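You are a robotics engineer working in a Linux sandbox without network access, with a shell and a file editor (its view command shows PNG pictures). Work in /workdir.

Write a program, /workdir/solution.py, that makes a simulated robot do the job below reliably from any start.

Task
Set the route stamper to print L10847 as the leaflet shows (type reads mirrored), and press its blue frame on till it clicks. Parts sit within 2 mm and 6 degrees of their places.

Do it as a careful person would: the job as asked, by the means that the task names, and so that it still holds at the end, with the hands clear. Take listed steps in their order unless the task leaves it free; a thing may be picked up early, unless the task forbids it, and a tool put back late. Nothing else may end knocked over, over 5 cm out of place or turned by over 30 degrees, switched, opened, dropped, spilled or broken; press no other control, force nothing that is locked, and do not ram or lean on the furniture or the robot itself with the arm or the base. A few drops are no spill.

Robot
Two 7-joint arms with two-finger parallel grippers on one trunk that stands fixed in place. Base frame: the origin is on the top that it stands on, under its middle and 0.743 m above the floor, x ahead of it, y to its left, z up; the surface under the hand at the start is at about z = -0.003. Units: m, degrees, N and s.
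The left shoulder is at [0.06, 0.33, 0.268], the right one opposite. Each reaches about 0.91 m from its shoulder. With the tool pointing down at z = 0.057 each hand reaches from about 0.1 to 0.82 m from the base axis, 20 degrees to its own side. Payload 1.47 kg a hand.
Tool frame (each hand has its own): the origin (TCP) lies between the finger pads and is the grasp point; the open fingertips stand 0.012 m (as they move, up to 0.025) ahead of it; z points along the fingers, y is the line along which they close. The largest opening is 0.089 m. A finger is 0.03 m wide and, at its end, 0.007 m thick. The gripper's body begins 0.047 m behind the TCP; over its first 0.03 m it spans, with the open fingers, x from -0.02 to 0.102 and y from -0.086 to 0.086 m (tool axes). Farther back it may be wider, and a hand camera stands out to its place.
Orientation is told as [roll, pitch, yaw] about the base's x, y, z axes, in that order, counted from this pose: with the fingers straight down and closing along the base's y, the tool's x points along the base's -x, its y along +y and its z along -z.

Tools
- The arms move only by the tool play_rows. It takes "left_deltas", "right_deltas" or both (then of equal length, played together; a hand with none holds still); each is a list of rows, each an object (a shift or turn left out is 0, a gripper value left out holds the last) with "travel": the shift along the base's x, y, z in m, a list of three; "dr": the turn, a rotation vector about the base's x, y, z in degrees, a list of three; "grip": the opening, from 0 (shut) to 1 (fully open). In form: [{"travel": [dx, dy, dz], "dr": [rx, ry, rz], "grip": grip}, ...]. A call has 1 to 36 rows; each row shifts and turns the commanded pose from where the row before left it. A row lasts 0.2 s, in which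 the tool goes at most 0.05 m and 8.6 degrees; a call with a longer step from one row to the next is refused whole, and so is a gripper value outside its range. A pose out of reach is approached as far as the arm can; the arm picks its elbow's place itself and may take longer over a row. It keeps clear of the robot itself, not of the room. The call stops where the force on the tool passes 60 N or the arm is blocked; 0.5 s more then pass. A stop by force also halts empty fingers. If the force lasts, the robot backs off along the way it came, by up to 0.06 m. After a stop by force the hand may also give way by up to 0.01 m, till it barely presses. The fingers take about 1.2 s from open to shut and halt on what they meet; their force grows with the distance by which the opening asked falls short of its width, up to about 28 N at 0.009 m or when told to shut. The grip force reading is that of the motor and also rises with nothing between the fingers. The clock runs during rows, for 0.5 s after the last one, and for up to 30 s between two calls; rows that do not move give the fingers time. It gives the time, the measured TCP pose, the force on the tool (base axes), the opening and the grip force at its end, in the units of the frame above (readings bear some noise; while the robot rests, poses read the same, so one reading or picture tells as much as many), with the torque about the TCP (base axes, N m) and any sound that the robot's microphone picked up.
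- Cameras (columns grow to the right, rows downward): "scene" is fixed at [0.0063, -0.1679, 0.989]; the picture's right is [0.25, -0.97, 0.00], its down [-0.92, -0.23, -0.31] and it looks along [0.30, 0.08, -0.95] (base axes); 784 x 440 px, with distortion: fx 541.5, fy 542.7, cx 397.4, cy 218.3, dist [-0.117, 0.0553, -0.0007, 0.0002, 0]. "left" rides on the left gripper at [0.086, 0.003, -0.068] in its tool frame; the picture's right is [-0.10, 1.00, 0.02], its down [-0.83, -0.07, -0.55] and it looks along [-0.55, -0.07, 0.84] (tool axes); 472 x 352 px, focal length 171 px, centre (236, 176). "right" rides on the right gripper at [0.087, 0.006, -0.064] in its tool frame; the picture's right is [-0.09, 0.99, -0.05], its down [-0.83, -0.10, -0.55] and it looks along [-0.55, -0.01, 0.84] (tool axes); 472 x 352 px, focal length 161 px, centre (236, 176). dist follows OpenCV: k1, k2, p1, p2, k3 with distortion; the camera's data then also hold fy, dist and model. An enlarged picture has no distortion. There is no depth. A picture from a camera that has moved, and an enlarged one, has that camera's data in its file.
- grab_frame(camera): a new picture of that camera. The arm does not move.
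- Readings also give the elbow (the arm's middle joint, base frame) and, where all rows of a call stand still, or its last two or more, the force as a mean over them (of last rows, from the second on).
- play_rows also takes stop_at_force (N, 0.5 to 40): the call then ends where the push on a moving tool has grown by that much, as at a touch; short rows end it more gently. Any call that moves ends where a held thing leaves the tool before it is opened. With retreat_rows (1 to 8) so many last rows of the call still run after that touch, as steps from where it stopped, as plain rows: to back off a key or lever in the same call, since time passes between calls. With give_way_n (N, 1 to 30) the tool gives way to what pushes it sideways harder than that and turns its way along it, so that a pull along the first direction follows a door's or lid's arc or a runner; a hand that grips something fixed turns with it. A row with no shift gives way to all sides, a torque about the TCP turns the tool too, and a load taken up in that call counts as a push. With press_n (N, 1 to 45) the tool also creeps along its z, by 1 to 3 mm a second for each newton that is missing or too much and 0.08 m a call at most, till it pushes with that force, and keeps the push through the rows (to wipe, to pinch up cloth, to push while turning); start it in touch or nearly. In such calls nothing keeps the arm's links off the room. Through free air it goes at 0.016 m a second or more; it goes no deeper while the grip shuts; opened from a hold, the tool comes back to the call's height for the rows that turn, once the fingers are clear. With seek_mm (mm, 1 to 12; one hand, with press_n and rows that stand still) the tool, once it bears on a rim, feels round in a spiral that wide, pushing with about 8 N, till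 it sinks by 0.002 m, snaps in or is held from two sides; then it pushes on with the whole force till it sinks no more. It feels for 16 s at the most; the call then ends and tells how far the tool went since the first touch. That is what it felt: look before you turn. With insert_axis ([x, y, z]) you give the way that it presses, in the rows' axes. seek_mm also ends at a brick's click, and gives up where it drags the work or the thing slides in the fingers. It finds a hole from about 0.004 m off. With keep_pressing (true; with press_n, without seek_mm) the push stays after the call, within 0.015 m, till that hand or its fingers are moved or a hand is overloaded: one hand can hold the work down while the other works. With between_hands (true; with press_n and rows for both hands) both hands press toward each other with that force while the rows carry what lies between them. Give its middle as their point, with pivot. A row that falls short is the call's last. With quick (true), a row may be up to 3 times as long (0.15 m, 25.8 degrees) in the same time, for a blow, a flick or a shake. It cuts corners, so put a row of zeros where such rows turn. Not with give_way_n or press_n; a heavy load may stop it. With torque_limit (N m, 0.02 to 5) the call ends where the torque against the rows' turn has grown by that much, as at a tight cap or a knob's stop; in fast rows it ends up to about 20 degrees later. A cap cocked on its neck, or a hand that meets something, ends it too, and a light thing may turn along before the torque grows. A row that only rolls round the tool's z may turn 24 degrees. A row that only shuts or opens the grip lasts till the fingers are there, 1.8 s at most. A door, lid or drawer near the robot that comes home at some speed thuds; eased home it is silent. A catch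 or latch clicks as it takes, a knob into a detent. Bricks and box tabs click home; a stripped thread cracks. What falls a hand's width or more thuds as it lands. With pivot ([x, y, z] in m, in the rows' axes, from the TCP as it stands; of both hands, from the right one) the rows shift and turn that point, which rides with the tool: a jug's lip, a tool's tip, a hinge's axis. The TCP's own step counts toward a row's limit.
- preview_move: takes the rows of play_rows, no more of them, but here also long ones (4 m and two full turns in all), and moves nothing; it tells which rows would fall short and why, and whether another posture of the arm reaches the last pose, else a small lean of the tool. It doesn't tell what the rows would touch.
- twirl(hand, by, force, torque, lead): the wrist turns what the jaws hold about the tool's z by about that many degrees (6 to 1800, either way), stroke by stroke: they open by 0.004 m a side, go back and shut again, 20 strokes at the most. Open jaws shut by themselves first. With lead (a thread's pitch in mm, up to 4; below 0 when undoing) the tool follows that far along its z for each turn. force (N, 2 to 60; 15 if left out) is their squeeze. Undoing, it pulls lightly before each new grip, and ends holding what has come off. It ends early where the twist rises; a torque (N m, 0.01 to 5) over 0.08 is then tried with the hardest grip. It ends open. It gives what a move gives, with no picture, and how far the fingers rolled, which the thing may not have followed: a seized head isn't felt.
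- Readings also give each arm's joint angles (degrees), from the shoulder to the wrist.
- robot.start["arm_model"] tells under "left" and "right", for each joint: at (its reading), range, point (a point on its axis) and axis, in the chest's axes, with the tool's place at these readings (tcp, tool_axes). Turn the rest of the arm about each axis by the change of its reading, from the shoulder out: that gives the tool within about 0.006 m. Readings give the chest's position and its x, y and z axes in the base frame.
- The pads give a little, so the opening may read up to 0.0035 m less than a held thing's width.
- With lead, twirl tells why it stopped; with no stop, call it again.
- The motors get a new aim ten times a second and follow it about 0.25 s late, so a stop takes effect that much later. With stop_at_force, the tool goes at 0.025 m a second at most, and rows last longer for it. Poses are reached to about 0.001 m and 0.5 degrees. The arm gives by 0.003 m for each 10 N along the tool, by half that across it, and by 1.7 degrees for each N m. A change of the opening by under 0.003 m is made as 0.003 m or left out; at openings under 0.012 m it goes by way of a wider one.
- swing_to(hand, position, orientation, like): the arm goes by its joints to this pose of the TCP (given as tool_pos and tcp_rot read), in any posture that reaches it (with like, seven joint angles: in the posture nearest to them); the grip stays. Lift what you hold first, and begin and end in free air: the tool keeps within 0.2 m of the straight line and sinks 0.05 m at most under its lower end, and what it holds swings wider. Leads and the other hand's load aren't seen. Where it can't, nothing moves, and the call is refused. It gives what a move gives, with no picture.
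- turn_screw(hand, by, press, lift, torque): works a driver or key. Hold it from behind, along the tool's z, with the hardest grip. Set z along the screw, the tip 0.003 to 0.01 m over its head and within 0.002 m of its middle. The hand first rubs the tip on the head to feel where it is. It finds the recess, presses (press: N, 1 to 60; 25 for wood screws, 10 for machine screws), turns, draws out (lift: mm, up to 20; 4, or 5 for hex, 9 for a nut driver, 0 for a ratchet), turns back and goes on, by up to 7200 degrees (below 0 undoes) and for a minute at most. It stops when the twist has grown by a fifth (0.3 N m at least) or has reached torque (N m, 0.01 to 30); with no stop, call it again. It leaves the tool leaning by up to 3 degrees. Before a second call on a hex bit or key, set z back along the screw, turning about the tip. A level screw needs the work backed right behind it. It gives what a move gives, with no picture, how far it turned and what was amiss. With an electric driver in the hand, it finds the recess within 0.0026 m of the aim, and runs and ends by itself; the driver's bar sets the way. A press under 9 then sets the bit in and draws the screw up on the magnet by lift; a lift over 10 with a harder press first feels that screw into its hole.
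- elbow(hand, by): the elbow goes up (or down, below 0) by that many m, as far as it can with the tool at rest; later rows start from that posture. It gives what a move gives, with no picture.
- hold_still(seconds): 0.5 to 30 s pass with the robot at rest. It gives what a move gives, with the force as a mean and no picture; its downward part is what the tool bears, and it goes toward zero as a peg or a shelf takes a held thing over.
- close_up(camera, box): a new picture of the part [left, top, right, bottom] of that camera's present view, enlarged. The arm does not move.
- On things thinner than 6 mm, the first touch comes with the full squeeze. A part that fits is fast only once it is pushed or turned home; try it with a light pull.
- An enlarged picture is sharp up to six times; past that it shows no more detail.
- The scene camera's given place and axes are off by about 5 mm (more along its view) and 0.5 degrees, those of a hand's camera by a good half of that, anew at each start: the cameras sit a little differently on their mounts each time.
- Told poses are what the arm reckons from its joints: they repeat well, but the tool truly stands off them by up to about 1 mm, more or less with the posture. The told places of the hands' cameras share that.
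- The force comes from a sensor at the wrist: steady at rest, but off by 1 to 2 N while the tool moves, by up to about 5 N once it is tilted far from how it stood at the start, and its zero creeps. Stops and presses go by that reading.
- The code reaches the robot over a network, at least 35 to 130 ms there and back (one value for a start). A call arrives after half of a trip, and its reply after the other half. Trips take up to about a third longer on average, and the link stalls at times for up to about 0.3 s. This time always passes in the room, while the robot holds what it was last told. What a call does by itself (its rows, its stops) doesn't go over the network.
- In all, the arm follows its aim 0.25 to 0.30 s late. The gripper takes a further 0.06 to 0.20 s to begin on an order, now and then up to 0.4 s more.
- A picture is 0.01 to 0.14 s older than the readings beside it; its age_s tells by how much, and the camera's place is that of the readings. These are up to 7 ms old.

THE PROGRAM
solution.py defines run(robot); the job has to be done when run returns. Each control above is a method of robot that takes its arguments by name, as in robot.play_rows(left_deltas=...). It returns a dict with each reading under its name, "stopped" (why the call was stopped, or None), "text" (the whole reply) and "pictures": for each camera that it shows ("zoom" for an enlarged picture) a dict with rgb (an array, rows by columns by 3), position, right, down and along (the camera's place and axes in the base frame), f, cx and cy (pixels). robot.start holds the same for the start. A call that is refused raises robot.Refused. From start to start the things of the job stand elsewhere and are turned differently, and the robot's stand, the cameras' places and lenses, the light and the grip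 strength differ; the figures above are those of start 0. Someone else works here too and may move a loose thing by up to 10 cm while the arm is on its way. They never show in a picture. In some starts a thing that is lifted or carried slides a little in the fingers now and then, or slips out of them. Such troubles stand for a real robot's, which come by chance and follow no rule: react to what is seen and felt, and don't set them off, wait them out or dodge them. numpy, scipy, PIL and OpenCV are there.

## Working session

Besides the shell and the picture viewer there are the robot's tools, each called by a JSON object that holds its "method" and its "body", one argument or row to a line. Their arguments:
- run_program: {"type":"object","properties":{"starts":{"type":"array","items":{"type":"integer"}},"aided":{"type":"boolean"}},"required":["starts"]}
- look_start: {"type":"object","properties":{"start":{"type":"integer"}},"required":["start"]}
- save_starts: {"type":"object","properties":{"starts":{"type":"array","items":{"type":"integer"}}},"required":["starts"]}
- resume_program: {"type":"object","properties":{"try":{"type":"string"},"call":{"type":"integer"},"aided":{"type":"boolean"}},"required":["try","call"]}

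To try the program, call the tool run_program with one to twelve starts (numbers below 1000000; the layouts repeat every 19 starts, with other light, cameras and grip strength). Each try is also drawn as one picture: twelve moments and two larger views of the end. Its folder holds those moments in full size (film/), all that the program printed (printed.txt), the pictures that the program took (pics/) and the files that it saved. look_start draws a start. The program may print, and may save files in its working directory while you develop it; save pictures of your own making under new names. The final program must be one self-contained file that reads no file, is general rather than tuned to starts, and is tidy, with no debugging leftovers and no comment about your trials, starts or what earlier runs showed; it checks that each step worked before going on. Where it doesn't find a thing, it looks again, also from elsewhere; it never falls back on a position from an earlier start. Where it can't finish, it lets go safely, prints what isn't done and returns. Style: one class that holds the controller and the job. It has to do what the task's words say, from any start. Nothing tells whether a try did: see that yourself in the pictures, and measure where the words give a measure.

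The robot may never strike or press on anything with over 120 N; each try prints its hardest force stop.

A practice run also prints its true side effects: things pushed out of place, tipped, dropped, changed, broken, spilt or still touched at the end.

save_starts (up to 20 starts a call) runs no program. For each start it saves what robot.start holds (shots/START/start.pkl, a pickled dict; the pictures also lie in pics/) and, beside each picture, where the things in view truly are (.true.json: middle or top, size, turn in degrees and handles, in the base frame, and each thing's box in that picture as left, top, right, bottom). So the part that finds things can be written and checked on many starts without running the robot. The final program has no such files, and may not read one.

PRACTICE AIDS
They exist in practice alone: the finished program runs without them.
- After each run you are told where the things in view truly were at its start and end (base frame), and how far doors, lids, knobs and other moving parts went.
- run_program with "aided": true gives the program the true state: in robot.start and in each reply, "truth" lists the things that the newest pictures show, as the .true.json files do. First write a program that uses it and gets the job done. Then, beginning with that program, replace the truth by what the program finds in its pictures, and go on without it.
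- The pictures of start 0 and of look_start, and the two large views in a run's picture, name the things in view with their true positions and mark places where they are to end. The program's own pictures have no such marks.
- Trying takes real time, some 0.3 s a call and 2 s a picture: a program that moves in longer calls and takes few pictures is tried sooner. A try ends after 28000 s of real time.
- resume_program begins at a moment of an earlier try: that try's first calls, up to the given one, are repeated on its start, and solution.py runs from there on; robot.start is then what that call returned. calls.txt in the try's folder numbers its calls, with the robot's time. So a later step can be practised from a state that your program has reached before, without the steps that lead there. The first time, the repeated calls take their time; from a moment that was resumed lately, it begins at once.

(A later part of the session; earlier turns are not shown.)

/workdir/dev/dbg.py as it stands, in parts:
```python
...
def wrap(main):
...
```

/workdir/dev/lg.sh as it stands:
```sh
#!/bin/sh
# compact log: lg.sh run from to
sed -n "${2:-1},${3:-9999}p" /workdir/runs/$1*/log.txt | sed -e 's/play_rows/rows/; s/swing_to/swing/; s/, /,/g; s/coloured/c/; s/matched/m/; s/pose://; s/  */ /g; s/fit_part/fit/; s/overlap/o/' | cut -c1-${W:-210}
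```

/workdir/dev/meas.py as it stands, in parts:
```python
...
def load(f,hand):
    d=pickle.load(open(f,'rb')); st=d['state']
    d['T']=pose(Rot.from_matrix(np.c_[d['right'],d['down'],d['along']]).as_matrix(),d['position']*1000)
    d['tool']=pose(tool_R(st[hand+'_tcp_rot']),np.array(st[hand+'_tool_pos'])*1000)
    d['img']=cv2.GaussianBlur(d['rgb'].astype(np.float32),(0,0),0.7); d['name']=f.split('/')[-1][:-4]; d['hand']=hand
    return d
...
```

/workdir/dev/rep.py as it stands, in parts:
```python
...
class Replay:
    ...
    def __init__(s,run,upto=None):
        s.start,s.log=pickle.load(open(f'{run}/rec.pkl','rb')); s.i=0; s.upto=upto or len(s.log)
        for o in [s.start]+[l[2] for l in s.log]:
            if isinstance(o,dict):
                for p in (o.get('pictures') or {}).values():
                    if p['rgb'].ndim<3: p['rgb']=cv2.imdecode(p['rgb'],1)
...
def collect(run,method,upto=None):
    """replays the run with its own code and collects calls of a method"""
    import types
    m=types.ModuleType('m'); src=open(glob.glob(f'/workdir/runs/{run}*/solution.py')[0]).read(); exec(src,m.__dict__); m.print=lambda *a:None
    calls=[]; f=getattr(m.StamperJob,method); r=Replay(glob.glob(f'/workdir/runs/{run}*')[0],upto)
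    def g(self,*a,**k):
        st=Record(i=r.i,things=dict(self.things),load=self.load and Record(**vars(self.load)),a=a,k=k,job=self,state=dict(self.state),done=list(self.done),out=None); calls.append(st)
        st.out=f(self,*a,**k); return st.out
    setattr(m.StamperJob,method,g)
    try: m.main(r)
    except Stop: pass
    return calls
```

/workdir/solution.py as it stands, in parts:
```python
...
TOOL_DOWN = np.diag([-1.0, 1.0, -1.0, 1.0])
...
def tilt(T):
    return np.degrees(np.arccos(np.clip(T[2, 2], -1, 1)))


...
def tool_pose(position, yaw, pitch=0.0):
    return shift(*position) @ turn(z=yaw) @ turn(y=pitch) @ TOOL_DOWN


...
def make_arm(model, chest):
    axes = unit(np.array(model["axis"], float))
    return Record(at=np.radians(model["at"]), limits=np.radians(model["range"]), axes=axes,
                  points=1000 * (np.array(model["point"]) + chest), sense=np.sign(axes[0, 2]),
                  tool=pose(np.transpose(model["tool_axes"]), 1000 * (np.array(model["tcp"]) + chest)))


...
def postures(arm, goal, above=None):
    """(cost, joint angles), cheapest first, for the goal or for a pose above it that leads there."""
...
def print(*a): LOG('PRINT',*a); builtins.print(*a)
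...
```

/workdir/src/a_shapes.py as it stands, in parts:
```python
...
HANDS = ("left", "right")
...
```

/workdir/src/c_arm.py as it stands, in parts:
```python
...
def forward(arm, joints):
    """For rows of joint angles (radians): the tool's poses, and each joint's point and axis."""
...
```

{"method": "run_program", "body": {
  "starts": [3,2,4],
  "aided": true
}}

```text
start 3: the program ran to its end; ended at 283 s after 232 calls; force stops 0; side effects: none; picture: runs/014_start3/film.png
truly, at the start (base frame, m): route stamper body middle [0.325, -0.055, 0.019], turned -95.0 degrees; figure four type block middle [0.215, 0.224, 0.02], turned 148.0 degrees; figure zero type block middle [0.226, 0.084, 0.02], turned 16.0 degrees; figure seven type block middle [0.299, 0.241, 0.02], turned 83.0 degrees; figure one type block middle [0.317, 0.174, 0.02], turned 90.0 degrees; letter l type block middle [0.4, 0.251, 0.02], turned 52.0 degrees; figure eight type block middle [0.414, 0.117, 0.02], turned -64.0 degrees; blue locking frame middle [0.324, -0.272, 0.018], turned -88.0 degrees; figure three type block middle [0.384, 0.187, 0.02], turned -81.0 degrees; type board middle [0.308, 0.176, 0.001], turned -81.0 degrees; route stamper leaflet middle [0.566, 0.02, 0.129], turned -81.0 degrees; figure six type block middle [0.317, 0.123, 0.02], turned -84.0 degrees; letter h type block middle [0.233, 0.164, 0.02], turned -81.0 degrees; frame rest middle [0.324, -0.272, 0.005], turned -88.0 degrees
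truly, at the end (base frame, m): route stamper body middle [0.327, -0.058, 0.019], turned -95.0 degrees; figure four type block middle [0.329, -0.025, 0.035], turned -95.0 degrees; figure zero type block middle [0.325, -0.069, 0.035], turned 84.0 degrees; figure seven type block middle [0.331, -0.004, 0.035], turned -96.0 degrees; figure one type block middle [0.323, -0.091, 0.035], turned -95.0 degrees; letter l type block middle [0.322, -0.113, 0.035], turned -95.0 degrees; figure eight type block middle [0.327, -0.047, 0.035], turned -95.0 degrees; blue locking frame middle [0.327, -0.058, 0.039], turned -95.0 degrees; figure six type block middle [0.317, 0.123, 0.02], turned -84.0 degrees; route stamper leaflet middle [0.566, 0.02, 0.129], turned -81.0 degrees; frame rest middle [0.324, -0.272, 0.005], turned -88.0 degrees; letter h type block middle [0.233, 0.164, 0.02], turned -81.0 degrees; type board middle [0.308, 0.176, 0.001], turned -81.0 degrees; figure three type block middle [0.384, 0.187, 0.02], turned -81.0 degrees
The stamper is set to print L10847 and its frame has clicked on.

start 2: the program ran to its end; ended at 446 s after 696 calls; force stops 0; side effects: stamp type is still touched; picture: runs/014_start2/film.png
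truly, at the start (base frame, m): route stamper body middle [0.229, -0.151, 0.014], turned -92.0 degrees; figure four type block middle [0.241, 0.161, 0.015], turned 180.0 degrees; figure zero type block middle [0.183, 0.102, 0.015], turned -40.0 degrees; figure seven type block middle [0.338, 0.168, 0.015], turned -1.0 degrees; figure one type block middle [0.262, 0.18, 0.015], turned -8.0 degrees; letter l type block middle [0.318, -0.001, 0.015], turned 117.0 degrees; figure eight type block middle [0.365, 0.014, 0.015], turned -51.0 degrees; blue locking frame middle [0.203, -0.382, 0.012], turned -101.0 degrees; route stamper leaflet middle [0.498, -0.146, 0.125], turned -96.0 degrees; figure three type block middle [0.355, 0.081, 0.015], turned -99.0 degrees; type board middle [0.286, 0.092, -0.004], turned -99.0 degrees; figure six type block middle [0.277, 0.033, 0.015], turned -102.0 degrees; letter h type block middle [0.218, 0.102, 0.015], turned -99.0 degrees; frame rest middle [0.203, -0.382, 0.0], turned -101.0 degrees; small orange t-shirt middle [0.428, -0.563, 0.019], its own corners (two of the hem, then the upper outer ends) [[0.514, -0.549, -0.006], [0.45, -0.508, -0.006], [0.379, -0.486, -0.007], [0.49, -0.641, -0.007]], the middle of its top edge [0.335, -0.56, -0.002], 21% lying open
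truly, at the end (base frame, m): route stamper body middle [0.229, -0.152, 0.014], turned -92.0 degrees; figure four type block middle [0.241, 0.161, 0.015], turned 180.0 degrees; figure zero type block middle [0.321, 0.203, 0.362], turned 154.0 degrees; figure seven type block middle [0.338, 0.168, 0.015], turned -1.0 degrees; figure one type block middle [0.228, -0.184, 0.03], turned 88.0 degrees; letter l type block middle [0.227, -0.206, 0.03], turned -92.0 degrees; figure eight type block middle [0.365, 0.014, 0.015], turned -51.0 degrees; blue locking frame middle [0.203, -0.382, 0.012], turned -101.0 degrees; frame rest middle [0.203, -0.382, 0.0], turned -101.0 degrees; small orange t-shirt middle [0.428, -0.563, 0.019], its own corners (two of the hem, then the upper outer ends) [[0.514, -0.549, -0.006], [0.45, -0.508, -0.006], [0.379, -0.486, -0.007], [0.49, -0.641, -0.007]], the middle of its top edge [0.335, -0.56, -0.002], 21% lying open; figure three type block middle [0.355, 0.081, 0.015], turned -99.0 degrees; route stamper leaflet middle [0.498, -0.146, 0.125], turned -96.0 degrees; letter h type block middle [0.218, 0.102, 0.015], turned -99.0 degrees; type board middle [0.286, 0.092, -0.004], turned -99.0 degrees; figure six type block middle [0.277, 0.033, 0.015], turned -102.0 degrees
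Setback with block 0: the arm does not get there.
Setback with block 0: the arm does not get there.
Setback with block 0: the arm does not get there.
Setback with block 0: the arm does not get there.
Setback with block 0: the arm does not get there.
Setback with block 0: the arm does not get there.
Setback with block 0: the arm does not get there.
Setback with block 0: the arm does not get there.
Setback with block 0: the arm does not get there.
Setback with block 0: the arm does not get there.
Stopped: block 0 could not be set. Not set: block 0, block 8, block 4, block 7, the frame.
Setback in withdrawing: the arm does not get there.
Setback in withdrawing: the arm does not get there.
Setback in withdrawing: the arm does not get there.

start 4: the program ran to its end; ended at 314 s after 271 calls; force stops 0; side effects: none; picture: runs/014_start4/film.png
truly, at the start (base frame, m): route stamper body middle [0.363, -0.074, 0.012], turned -125.0 degrees; figure four type block middle [0.206, 0.212, 0.013], turned 112.0 degrees; figure zero type block middle [0.394, 0.132, 0.013], turned 98.0 degrees; figure seven type block middle [0.432, 0.089, 0.013], turned 152.0 degrees; figure one type block middle [0.257, 0.217, 0.013], turned -64.0 degrees; letter l type block middle [0.224, 0.101, 0.013], turned 12.0 degrees; figure eight type block middle [0.381, 0.245, 0.013], turned -115.0 degrees; blue locking frame middle [0.334, -0.327, 0.011], turned 83.0 degrees; route stamper leaflet middle [0.589, -0.039, 0.123], turned -80.0 degrees; figure three type block middle [0.388, 0.174, 0.013], turned -85.0 degrees; figure six type block middle [0.319, 0.107, 0.013], turned -88.0 degrees; frame rest middle [0.343, -0.308, -0.001], turned -74.0 degrees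; type board middle [0.313, 0.167, -0.005], turned -85.0 degrees; letter h type block middle [0.238, 0.16, 0.013], turned -85.0 degrees
truly, at the end (base frame, m): route stamper body middle [0.294, -0.055, 0.012], turned -125.0 degrees; figure four type block middle [0.312, -0.03, 0.027], turned -125.0 degrees; figure zero type block middle [0.288, -0.064, 0.027], turned -125.0 degrees; figure seven type block middle [0.324, -0.013, 0.027], turned -125.0 degrees; figure one type block middle [0.276, -0.081, 0.027], turned 55.0 degrees; letter l type block middle [0.264, -0.098, 0.027], turned -125.0 degrees; figure eight type block middle [0.3, -0.046, 0.027], turned -125.0 degrees; blue locking frame middle [0.294, -0.055, 0.031], turned 55.0 degrees; figure six type block middle [0.319, 0.107, 0.013], turned -88.0 degrees; letter h type block middle [0.238, 0.16, 0.013], turned -85.0 degrees; type board middle [0.313, 0.167, -0.005], turned -85.0 degrees; figure three type block middle [0.388, 0.174, 0.013], turned -85.0 degrees; frame rest middle [0.343, -0.308, -0.001], turned -74.0 degrees; route stamper leaflet middle [0.589, -0.039, 0.123], turned -80.0 degrees
Setback with the frame: it does not sit in its seat.
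The stamper is set to print L10847 and its frame has clicked on.
```

```bash
cd /workdir && n=$(grep -n "try_part 1" runs/014_start2/log.txt | cut -d: -f1); W=200 dev/lg.sh 014_start2 $n $((n+34)) | uniq -c; echo; n=$(grep -n "PRINT Setback" runs/014_start4/log.txt | cut -d: -f1); W=200 dev/lg.sh 014_start4 $((n-16)) $((n+16)); grep -n "body ->\|spot_body" runs/014_start4/log.txt | cut -c1-110 | head -20
```

```text
      1 try_part 1 -> True
      1 plan 0 -> {hold:(-10.4,0.0,40.3) yaw 180.0 tilt 180.0 width:24.05 cost:4.79 hand:left name:0}
      1  [99] rows left 95.4 [0.2273,-0.1762,0.1424] [0.2,-0.1,-92.4] [41,20,34,110,-14,54,169] F [0.1,0.0,-0.1] w 0.0319 
      1  [100] swing left 99.9 [0.1746,0.1089,0.1423] [0.0,0.0,-40.7] [108,-8,-42,139,172,-48,31] F [0.2,0.3,0.0] w 0.0323 
      1  [101] rows left 101.6 [0.1743,0.1083,0.0852] [0.0,0.0,-40.7] [166,-5,-100,142,171,-37,33] F [0.1,0.0,0.0] w 0.0319 
      1 read_block -> {(182.8,101.7,0.7) yaw 139.4 tilt 0.2 c:0.93 m:0.89 name:0 o:0.96}
      1 forget 0 -> None
      1 fit 0 -> {(182.8,101.7,0.7) yaw 139.6 tilt 0.1 c:0.93 m:0.89}
      1 fit 0 -> {(182.8,101.7,0.7) yaw 139.7 tilt 0.0 c:0.93 m:0.88}
      1 plan 0 -> {hold:(10.4,0.0,40.3) yaw 0.0 tilt 180.0 width:24.05 cost:4.53 hand:left name:0}
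      1 is_seated 0 -> False
      1  [105] rows left 103.9 [0.1743,0.1082,0.0852] [0.0,0.0,-40.7] [166,-5,-100,142,171,-37,33] F [0.2,-0.1,0.2] w 0.0353 
      1  [106] rows left 105.2 [0.1744,0.1082,0.0852] [0.0,-0.1,-40.2] [166,-5,-100,142,171,-37,33] F [0.1,0.1,0.1] w 0.0353 
      1  [107] rows left 108.4 [0.175,0.1083,0.0416] [0.0,0.0,-40.2] [175,-26,-98,148,135,-37,75] F [0.2,0.0,0.0] w 0.0353 
      1 fit 0 -> {(182.6,101.8,0.4) yaw 139.6 tilt 0.2 c:0.88 m:0.84}
      1 fit 0 -> {(182.7,101.8,0.4) yaw 139.7 tilt 0.0 c:0.88 m:0.85}
      1  [109] rows left 110.6 [0.175,0.1083,0.0416] [0.0,0.0,-40.2] [175,-26,-98,148,135,-37,75] F [0.3,-0.1,0.2] w 0.0239 
      1  [110] rows left 112.2 [0.1746,0.1088,0.1026] [0.0,0.0,-40.2] [157,-28,-78,145,142,-48,67] F [0.1,0.0,-0.2] w 0.0239 
      1  [111] rows left 113.5 [0.1878,0.0524,0.1025] [-0.1,-0.4,-51.0] [176,-40,-89,135,130,-57,68] F [0.2,0.2,0.0] w 0.0239 ['left hand out of reach,approached as far as the arm can: row 3 (row 3: joint 1 a
      1 glide left -> False
      1  [112] rows left 114.8 [0.1875,0.0533,0.1599] [-0.1,-0.3,-50.9] [169,-40,-80,131,136,-65,64] F [0.3,0.2,-0.4] w 0.0239 
      4 REFUSED swing it found no way there; nothing moved
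      1  [117] rows left 116.5 [0.1875,0.0528,0.2292] [-0.2,-0.3,-50.9] [166,-39,-71,123,142,-75,60] F [0.3,0.2,-0.4] w 0.0239 
      4 REFUSED swing it found no way there; nothing moved
      1  [122] rows left 118.4 [0.1877,0.0531,0.3196] [-0.2,-0.3,-50.9] [162,-32,-66,110,151,-85,51] F [0.2,0.2,-0.3] w 0.0239 
      4 REFUSED swing it found no way there; nothing moved

 [239] rows right 270.0 [0.2324,-0.0194,0.0835] [0.1,0.0,-126.3] [20,-9,42,151,10,36,0] F [-0.4,0.0,-0.2] w 0.0481 
glide right -> True
 [241] rows right 272.3 [0.3399,-0.0992,0.0828] [0.0,-0.1,-126.7] [11,-6,29,150,5,35,-17] F [-0.3,-0.1,-0.8] w 0.0481 
glide right -> True
fit frame -> {(339.9,-99.2,58.4) yaw -126.9 tilt 0.2 c:0.81 m:0.81}
 load [-0.07,-0.01,-24.54] [0.1,0.07,-0.17]
fit body -> {(286.2,-59.5,25.5) yaw -126.5 tilt 0.0 c:0.68 m:0.65}
view_seat -> True
 [244] rows right 273.8 [0.2857,-0.0598,0.0697] [-0.3,-0.2,-126.2] [16,-6,35,152,7,33,-9] F [-0.5,0.1,-0.7] w 0.0481 
 [245] rows right 276.4 [0.2864,-0.0594,0.0517] [-0.2,-0.2,-126.3] [15,-2,35,153,2,29,-6] F [0.0,-0.2,0.0] w 0.0481 stopped in row 10 (right hand): the force on the tool changed by as much as 
 [247] rows right 279.6 [0.2864,-0.0595,0.0517] [-0.2,-0.2,-126.3] [15,-2,35,153,2,29,-6] F [-0.1,-0.2,-0.3] w 0.0564 
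 [248] rows right 280.5 [0.2864,-0.0597,0.0801] [-0.2,-0.1,-126.3] [16,-8,34,152,8,35,-10] F [-0.5,0.0,-0.3] w 0.0564 
fit frame -> {(286.9,-59.7,27.3) yaw -126.4 tilt 7.4 c:0.75 m:0.75}
fit frame -> {(286.9,-59.7,27.3) yaw -126.4 tilt 7.2 c:0.73 m:0.73}
 SEAT frame [-0.27,0.63,1.81] [7.2,0.1,0.07]
is_seated frame -> False
PRINT Setback with the frame: it does not sit in its seat.
plan frame -> {hold:(0.0,0.0,24.4) yaw 180.0 tilt 180.0 width:48.20 cost:0.10 hand:right name:frame}
 [250] rows right 281.9 [0.2867,-0.0599,0.137] [-0.2,-0.1,-126.3] [18,-17,32,148,12,47,-14] F [-0.2,-0.2,-0.4] w 0.0564 
 [251] swing right 283.4 [0.2756,-0.0515,0.1407] [7.0,0.1,-126.3] [54,-15,1,148,-9,47,8] F [-0.5,-0.5,-0.4] w 0.0564 
 [252] rows right 285.0 [0.2804,-0.0556,0.086] [7.0,0.1,-126.3] [52,-8,2,152,-12,36,10] F [0.0,-0.2,-0.5] w 0.0564 
fit frame -> {(286.7,-59.6,27.0) yaw -126.5 tilt 0.3 c:0.82 m:0.82}
fit frame -> {(286.7,-59.6,27.1) yaw -126.4 tilt 0.0 c:0.80 m:0.80}
plan frame -> {hold:(0.0,0.0,24.4) yaw 180.0 tilt 180.0 width:48.20 cost:0.01 hand:right name:frame}
 [255] rows right 286.4 [0.2751,-0.0519,0.141] [7.0,0.2,-126.3] [53,-15,2,148,-9,47,8] F [-0.4,-0.2,-0.3] w 0.0564 
 [256] swing right 287.4 [0.2861,-0.0596,0.1361] [-0.2,-0.3,-126.3] [53,-15,-3,148,-1,46,-3] F [-0.1,-0.2,0.0] w 0.0564 
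 [257] rows right 289.0 [0.2863,-0.0596,0.0865] [-0.1,-0.3,-126.3] [53,-8,-3,152,-1,36,-3] F [-0.1,0.0,-0.2] w 0.0564 
fit frame -> {(286.8,-59.7,26.8) yaw -126.4 tilt 3.0 c:0.71 m:0.71}
fit frame -> {(286.7,-59.7,26.8) yaw -126.4 tilt 0.7 c:0.70 m:0.70}
plan frame -> {hold:(0.0,0.0,24.4) yaw 180.0 tilt 180.0 width:48.20 cost:0.02 hand:right name:frame}
 SEAT frame [-0.22,0.51,1.35] [0.68,-0.26,0.04]
is_seated frame -> True
 [260] rows right 291.2 [0.2863,-0.0596,0.0865] [-0.1,-0.3,-126.3] [53,-8,-3,152,-1,36,-3] F [-0.1,0.0,-0.1] w 0.0312 
5:spot_body left -> (373.6,-72.4,0.0) yaw -125.0 tilt 0.0
13:forget body -> None
18:spot_body right -> (286.3,-56.0,0.8) yaw -126.4 tilt 0.0
61:fit_part body -> {pose:(289.7,-55.4,25.3) yaw -126.5 tilt 0.0 coloured:1.00 matched:0.94}
67:fit_part body -> {pose:(289.8,-55.6,25.4) yaw -126.5 tilt 0.0 coloured:1.00 matched:0.95}
100:fit_part body -> {pose:(289.5,-55.8,25.1) yaw -126.4 tilt 0.0 coloured:1.00 matched:0.90}
106:fit_part body -> {pose:(289.6,-55.7,25.2) yaw -126.4 tilt 0.0 coloured:1.00 matched:0.93}
139:fit_part body -> {pose:(288.9,-56.2,25.7) yaw -126.5 tilt 0.0 coloured:0.73 matched:0.76}
145:fit_part body -> {pose:(288.7,-57.1,25.7) yaw -126.4 tilt 0.0 coloured:0.78 matched:0.68}
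179:fit_part body -> {pose:(288.5,-57.1,25.9) yaw -126.5 tilt 0.0 coloured:0.69 matched:0.73}
185:fit_part body -> {pose:(288.5,-57.1,25.9) yaw -126.5 tilt 0.0 coloured:0.75 matched:0.75}
219:fit_part body -> {pose:(288.1,-57.0,25.4) yaw -126.4 tilt 0.0 coloured:0.85 matched:0.79}
225:fit_part body -> {pose:(288.2,-57.2,25.3) yaw -126.4 tilt 0.0 coloured:0.78 matched:0.79}
259:fit_part body -> {pose:(287.8,-57.5,25.7) yaw -126.6 tilt 0.0 coloured:0.98 matched:0.92}
265:fit_part body -> {pose:(286.5,-59.3,25.4) yaw -126.6 tilt 0.0 coloured:1.00 matched:0.93}
280:fit_part body -> {pose:(286.3,-59.6,25.2) yaw -126.5 tilt 0.0 coloured:0.70 matched:0.66}
328:fit_part body -> {pose:(286.2,-59.5,25.5) yaw -126.5 tilt 0.0 coloured:0.68 matched:0.65}
```

```bash
cd /workdir && cat > dev/t_flip.py <<'E'
def main(robot):
    s0=pickle.load(open('/workdir/shots/2/start.pkl','rb'))
    arm=make_arm(s0['arm_model']['left'],s0['chest position'])
    print(list(robot.start)[-6:])
    def sw(p,yaw,flipped,k=0):
        T=tool_pose(p,yaw)
        o=[j for c,j in postures(arm,T) if (abs(j[4])>1.6)==flipped]
        if len(o)<=k: print('none',p,yaw,flipped); return False
        try:
            r=robot.swing_to(hand='left',position=[x/1000 for x in p],orientation=[0,0,yaw],like=np.degrees(o[k]).tolist()); print('ok',p,yaw,np.degrees(o[k]).round(),np.round(r['left_joint angles']),r['clock']); return True
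        except robot.Refused as e: print('refused',p,yaw,np.degrees(o[k]).round()); return False
    sw((187,53,160),-51,True)
    sw((187,53,160),-51,False)
    sw((220,90,160),-51,True)
    sw((220,90,160),-51,False)
    sw((220,90,160),30,True)
    sw((220,90,160),30,False)
    sw((228,-160,160),-92,True)
    sw((228,-160,160),30,False)
run=wrap(main)
E
cat src/*.py dev/dbg.py dev/t_flip.py > solution.py; grep -n "swing\|REFUSED" runs/014_start2/log.txt | grep -v REFUSED | tail -5 | cut -c1-200
```

```text
13:  [27] swing_to left 21.8 [0.1948, -0.171, 0.137] [0.2, 0.1, -140.9] [74, 15, 1, 114, 0, 51, 114] F [0.1, -0.3, 0.0] w 0.0888  
18:  [34] swing_to left 32.1 [0.32, 0.1441, 0.2626] [0.0, 8.2, 31.7] [6, -30, 20, 136, 17, 77, -130] F [0.0, 0.3, -0.3] w 0.0888  
30:  [50] swing_to left 37.7 [0.3199, -0.0062, 0.1297] [0.0, -0.6, 116.4] [45, 0, 7, 134, 0, 46, -11] F [0.0, -0.1, -0.1] w 0.0888  
69:  [75] swing_to left 69.5 [0.272, 0.1781, 0.1417] [0.3, -0.1, 172.2] [17, -39, 20, 164, 16, 54, 15] F [0.4, -0.1, 0.0] w 0.0319  
108:  [100] swing_to left 99.9 [0.1746, 0.1089, 0.1423] [0.0, 0.0, -40.7] [108, -8, -42, 139, 172, -48, 31] F [0.2, 0.3, 0.0] w 0.0323  
```

{"method": "resume_program", "body": {
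  "try": "014_start2",
  "call": 112
}}

```text
start 2: the program ran to its end; ended at 115 s after 6 calls; force stops 0; side effects: stamp type is still touched; picture: runs/015_start2/film.png
truly, at the start (base frame, m): route stamper body middle [0.229, -0.151, 0.014], turned -92.0 degrees; figure four type block middle [0.241, 0.161, 0.015], turned 180.0 degrees; figure zero type block middle [0.183, 0.102, 0.015], turned -40.0 degrees; figure seven type block middle [0.338, 0.168, 0.015], turned -1.0 degrees; figure one type block middle [0.262, 0.18, 0.015], turned -8.0 degrees; letter l type block middle [0.318, -0.001, 0.015], turned 117.0 degrees; figure eight type block middle [0.365, 0.014, 0.015], turned -51.0 degrees; blue locking frame middle [0.203, -0.382, 0.012], turned -101.0 degrees; route stamper leaflet middle [0.498, -0.146, 0.125], turned -96.0 degrees; figure three type block middle [0.355, 0.081, 0.015], turned -99.0 degrees; type board middle [0.286, 0.092, -0.004], turned -99.0 degrees; figure six type block middle [0.277, 0.033, 0.015], turned -102.0 degrees; letter h type block middle [0.218, 0.102, 0.015], turned -99.0 degrees; frame rest middle [0.203, -0.382, 0.0], turned -101.0 degrees; small orange t-shirt middle [0.428, -0.563, 0.019], its own corners (two of the hem, then the upper outer ends) [[0.514, -0.549, -0.006], [0.45, -0.508, -0.006], [0.379, -0.486, -0.007], [0.49, -0.641, -0.007]], the middle of its top edge [0.335, -0.56, -0.002], 21% lying open
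truly, at the end (base frame, m): route stamper body middle [0.229, -0.152, 0.014], turned -92.0 degrees; figure four type block middle [0.241, 0.161, 0.015], turned 180.0 degrees; figure seven type block middle [0.338, 0.168, 0.015], turned -1.0 degrees; figure one type block middle [0.228, -0.184, 0.03], turned 88.0 degrees; letter l type block middle [0.227, -0.206, 0.03], turned -92.0 degrees; figure eight type block middle [0.365, 0.014, 0.015], turned -51.0 degrees; blue locking frame middle [0.203, -0.382, 0.012], turned -101.0 degrees; figure six type block middle [0.277, 0.033, 0.015], turned -102.0 degrees; type board middle [0.286, 0.092, -0.004], turned -99.0 degrees; figure three type block middle [0.355, 0.081, 0.015], turned -99.0 degrees; frame rest middle [0.203, -0.382, 0.0], turned -101.0 degrees; small orange t-shirt middle [0.428, -0.563, 0.019], its own corners (two of the hem, then the upper outer ends) [[0.514, -0.549, -0.006], [0.45, -0.508, -0.006], [0.379, -0.486, -0.007], [0.49, -0.641, -0.007]], the middle of its top edge [0.335, -0.56, -0.002], 21% lying open; route stamper leaflet middle [0.498, -0.146, 0.125], turned -96.0 degrees
['right_elbow', "left joints allow a turn about the tool's z of", 'chest position', 'chest axes', 'pictures', 'arm_model']
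refused (187, 53, 160) -51 [ 135.    8.  -75.  126. -171.  -52.    4.]
refused (187, 53, 160) -51 [ 19. -39.  45. 153.  31.  60. 169.]
none (220, 90, 160) -51 True
refused (220, 90, 160) -51 [  9. -44.  45. 156.  34.  63. 157.]
none (220, 90, 160) 30 True
refused (220, 90, 160) 30 [   9.  -44.   45.  156.   34.   63. -122.]
refused (228, -160, 160) -92 [ 50.  51.  45.  65. 146. -77.  -0.]
refused (228, -160, 160) 30 [ 71.  13.   0. 112.   0.  55. -79.]
```

```bash
cd /workdir && cat > dev/swings.py <<'E'
exec(open('/workdir/dev/rep.py').read())
rows=[]
for run in sys.argv[1:]:
  for d in glob.glob(f'/workdir/runs/{run}*'):
    start,log=pickle.load(open(d+'/rec.pkl','rb')); st=dict(start)
    arms={h:make_arm(st['arm_model'][h],st['chest position']) for h in HANDS}
    for i,(n,k,o) in enumerate(log):
        if n=='swing_to':
            h=k['hand']; a=np.radians(st[h+'_joint angles']); ok=isinstance(o,dict); b=np.radians(k['like'])
            W=forward(arms[h],np.linspace(a,b,30))[0]; P=W[:,:3,3]; u=P[-1]-P[0]
            t=np.clip((P-P[0])@u/max(u@u,1),0,1); dev=norm(P-P[0]-t[:,None]*u,axis=1).max(); sink=min(P[0,2],P[-1,2])-P[:,2].min()
            tl=np.degrees(np.arccos(-W[:,2,2].clip(-1,1))); 
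            rows.append((st[h+'_grasp_force']>8,ok,round(dev),round(sink),round(tl.max()-max(tl[0],tl[-1])),d[-10:],i+1,np.degrees(a).round().astype(int).tolist(),np.degrees(b).round().astype(int).tolist(),ok and round(np.abs(np.degrees(b)-o[h+'_joint angles']).max()),ok and round(o['clock']-st['clock'],1)))
        if isinstance(o,dict): st.update(o)
for L in (False,True):
    for ok in (True,False):
        R=[r for r in rows if r[0]==L and r[1]==ok]
        print('loaded',L,'ok',ok,len(R))
        for key in (2,3,4):
            R.sort(key=lambda r:r[key],reverse=ok)
            for r in R[:2 if ok or key==4 else 0]: print('   ',str(r[2:]).replace(', ',','))
        if ok: print('   like dev',sorted(r[9] for r in R)[-5:])
        else: print('   tilts',sorted(r[4] for r in R if r[2]<190 and r[3]<45)[:40])
E
python3 dev/swings.py 012 013 014 015
```

```text
loaded False ok True 93
    (368,0,74,'014_start4',190,[-15,-42,21,133,14,87,-89],[62,32,-45,86,-157,-72,-14],0,4.5)
    (345,2,61,'014_start4',215,[95,41,-64,100,-140,-66,72],[-13,-42,20,133,13,87,-89],1,5.4)
    (345,2,61,'014_start4',215,[95,41,-64,100,-140,-66,72],[-13,-42,20,133,13,87,-89],1,5.4)
    (368,0,74,'014_start4',190,[-15,-42,21,133,14,87,-89],[62,32,-45,86,-157,-72,-14],0,4.5)
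    (368,0,74,'014_start4',190,[-15,-42,21,133,14,87,-89],[62,32,-45,86,-157,-72,-14],0,4.5)
    (345,2,61,'014_start4',215,[95,41,-64,100,-140,-66,72],[-13,-42,20,133,13,87,-89],1,5.4)
   like dev [4, 5, 5, 5, 7]
loaded False ok False 0
   tilts []
loaded True ok True 1
    (60,0,0,'013_start3',253,[41,-2,-3,133,0,49,-46],[-15,-39,0,134,0,85,-105],0,2.1)
    (60,0,0,'013_start3',253,[41,-2,-3,133,0,49,-46],[-15,-39,0,134,0,85,-105],0,2.1)
    (60,0,0,'013_start3',253,[41,-2,-3,133,0,49,-46],[-15,-39,0,134,0,85,-105],0,2.1)
   like dev [0]
loaded True ok False 482
    (210,0,39,'015_start2',5,[169,-40,-80,131,136,-65,64],[50,51,45,65,146,-77,0],False,False)
    (200,0,59,'014_start2',116,[169,-40,-80,131,136,-65,64],[135,34,-75,112,38,64,132],False,False)
   tilts []
```

```bash
cd /workdir && ls runs runs/012*; cat > dev/t_flip.py <<'E'
def main(robot):
    s0=pickle.load(open('/workdir/shots/2/start.pkl','rb'))
    arm=make_arm(s0['arm_model']['left'],s0['chest position'])
    st=dict(robot.start)
    def sw(p,yaw,flipped,n):
        T=tool_pose(p,yaw)
        o=[j for c,j in postures(arm,T) if (abs(j[4])>1.6)==flipped]
        a=np.radians(st['left_joint angles'])
        for j in np.linspace(a,o[0],n+1)[1:]:
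            W=forward(arm,j[None])[0][0]
            ang=Rotation.from_matrix((W @ TOOL_DOWN)[:3, :3]).as_euler("xyz", degrees=True)
            try:
                r=robot.swing_to(hand='left',position=(W[:3,3]/1000).tolist(),orientation=ang.tolist(),like=np.degrees(j).tolist()); st.update(r); print('ok',W[:3,3].round(),round(180-tilt(W)),np.degrees(j).round(),np.round(r['left_joint angles']),r['clock'],r['left_gripper_width'])
            except robot.Refused as e: print('refused',W[:3,3].round(),round(180-tilt(W)),np.degrees(j).round()); return
    sw((228,-160,160),-92,False,4)
run=wrap(main)
E
cat src/*.py dev/dbg.py dev/t_flip.py > solution.py
```

```text
runs:
002_start0
004_start0
005_start5
006_start3
007_start3
008_start3
009_start3
010_start3
011_start3
012_start3
013_start3
014_start2
014_start3
014_start4
015_start2

runs/012_start3:
calls.txt
film
film.png
log.txt
pics
printed.txt
rec.pkl
solution.py
```

{"method": "resume_program", "body": {
  "try": "014_start2",
  "call": 112
}}

```text
start 2: the program ran to its end; ended at 116 s after 2 calls; force stops 0; side effects: stamp type is still touched; picture: runs/016_start2/film.png
truly, at the start (base frame, m): route stamper body middle [0.229, -0.151, 0.014], turned -92.0 degrees; figure four type block middle [0.241, 0.161, 0.015], turned 180.0 degrees; figure zero type block middle [0.183, 0.102, 0.015], turned -40.0 degrees; figure seven type block middle [0.338, 0.168, 0.015], turned -1.0 degrees; figure one type block middle [0.262, 0.18, 0.015], turned -8.0 degrees; letter l type block middle [0.318, -0.001, 0.015], turned 117.0 degrees; figure eight type block middle [0.365, 0.014, 0.015], turned -51.0 degrees; blue locking frame middle [0.203, -0.382, 0.012], turned -101.0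 degrees; route stamper leaflet middle [0.498, -0.146, 0.125], turned -96.0 degrees; figure three type block middle [0.355, 0.081, 0.015], turned -99.0 degrees; type board middle [0.286, 0.092, -0.004], turned -99.0 degrees; figure six type block middle [0.277, 0.033, 0.015], turned -102.0 degrees; letter h type block middle [0.218, 0.102, 0.015], turned -99.0 degrees; frame rest middle [0.203, -0.382, 0.0], turned -101.0 degrees; small orange t-shirt middle [0.428, -0.563, 0.019], its own corners (two of the hem, then the upper outer ends) [[0.514, -0.549, -0.006], [0.45, -0.508, -0.006], [0.379, -0.486, -0.007], [0.49, -0.641, -0.007]], the middle of its top edge [0.335, -0.56, -0.002], 21% lying open
truly, at the end (base frame, m): route stamper body middle [0.229, -0.152, 0.014], turned -92.0 degrees; figure four type block middle [0.241, 0.161, 0.015], turned 180.0 degrees; figure zero type block middle [0.33, -0.14, 0.313], turned -35.0 degrees; figure seven type block middle [0.338, 0.168, 0.015], turned -1.0 degrees; figure one type block middle [0.228, -0.184, 0.03], turned 88.0 degrees; letter l type block middle [0.227, -0.206, 0.03], turned -92.0 degrees; figure eight type block middle [0.365, 0.014, 0.015], turned -51.0 degrees; blue locking frame middle [0.203, -0.382, 0.012], turned -101.0 degrees; route stamper leaflet middle [0.498, -0.146, 0.125], turned -96.0 degrees; figure six type block middle [0.277, 0.033, 0.015], turned -102.0 degrees; frame rest middle [0.203, -0.382, 0.0], turned -101.0 degrees; small orange t-shirt middle [0.428, -0.563, 0.019], its own corners (two of the hem, then the upper outer ends) [[0.514, -0.549, -0.006], [0.45, -0.508, -0.006], [0.379, -0.486, -0.007], [0.49, -0.641, -0.007]], the middle of its top edge [0.335, -0.56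, -0.002], 21% lying open; figure three type block middle [0.355, 0.081, 0.015], turned -99.0 degrees; type board middle [0.286, 0.092, -0.004], turned -99.0 degrees; letter h type block middle [0.218, 0.102, 0.015], turned -99.0 degrees
ok [ 314. -118.  321.] 53 [145. -26. -60. 126. 102. -35.  88.] [141. -24. -58. 126. 106. -32.  85.] 116.3 0.0239
refused [ 266. -228.  446.] 70 [120. -13. -40. 122.  68.  -5. 111.]
```

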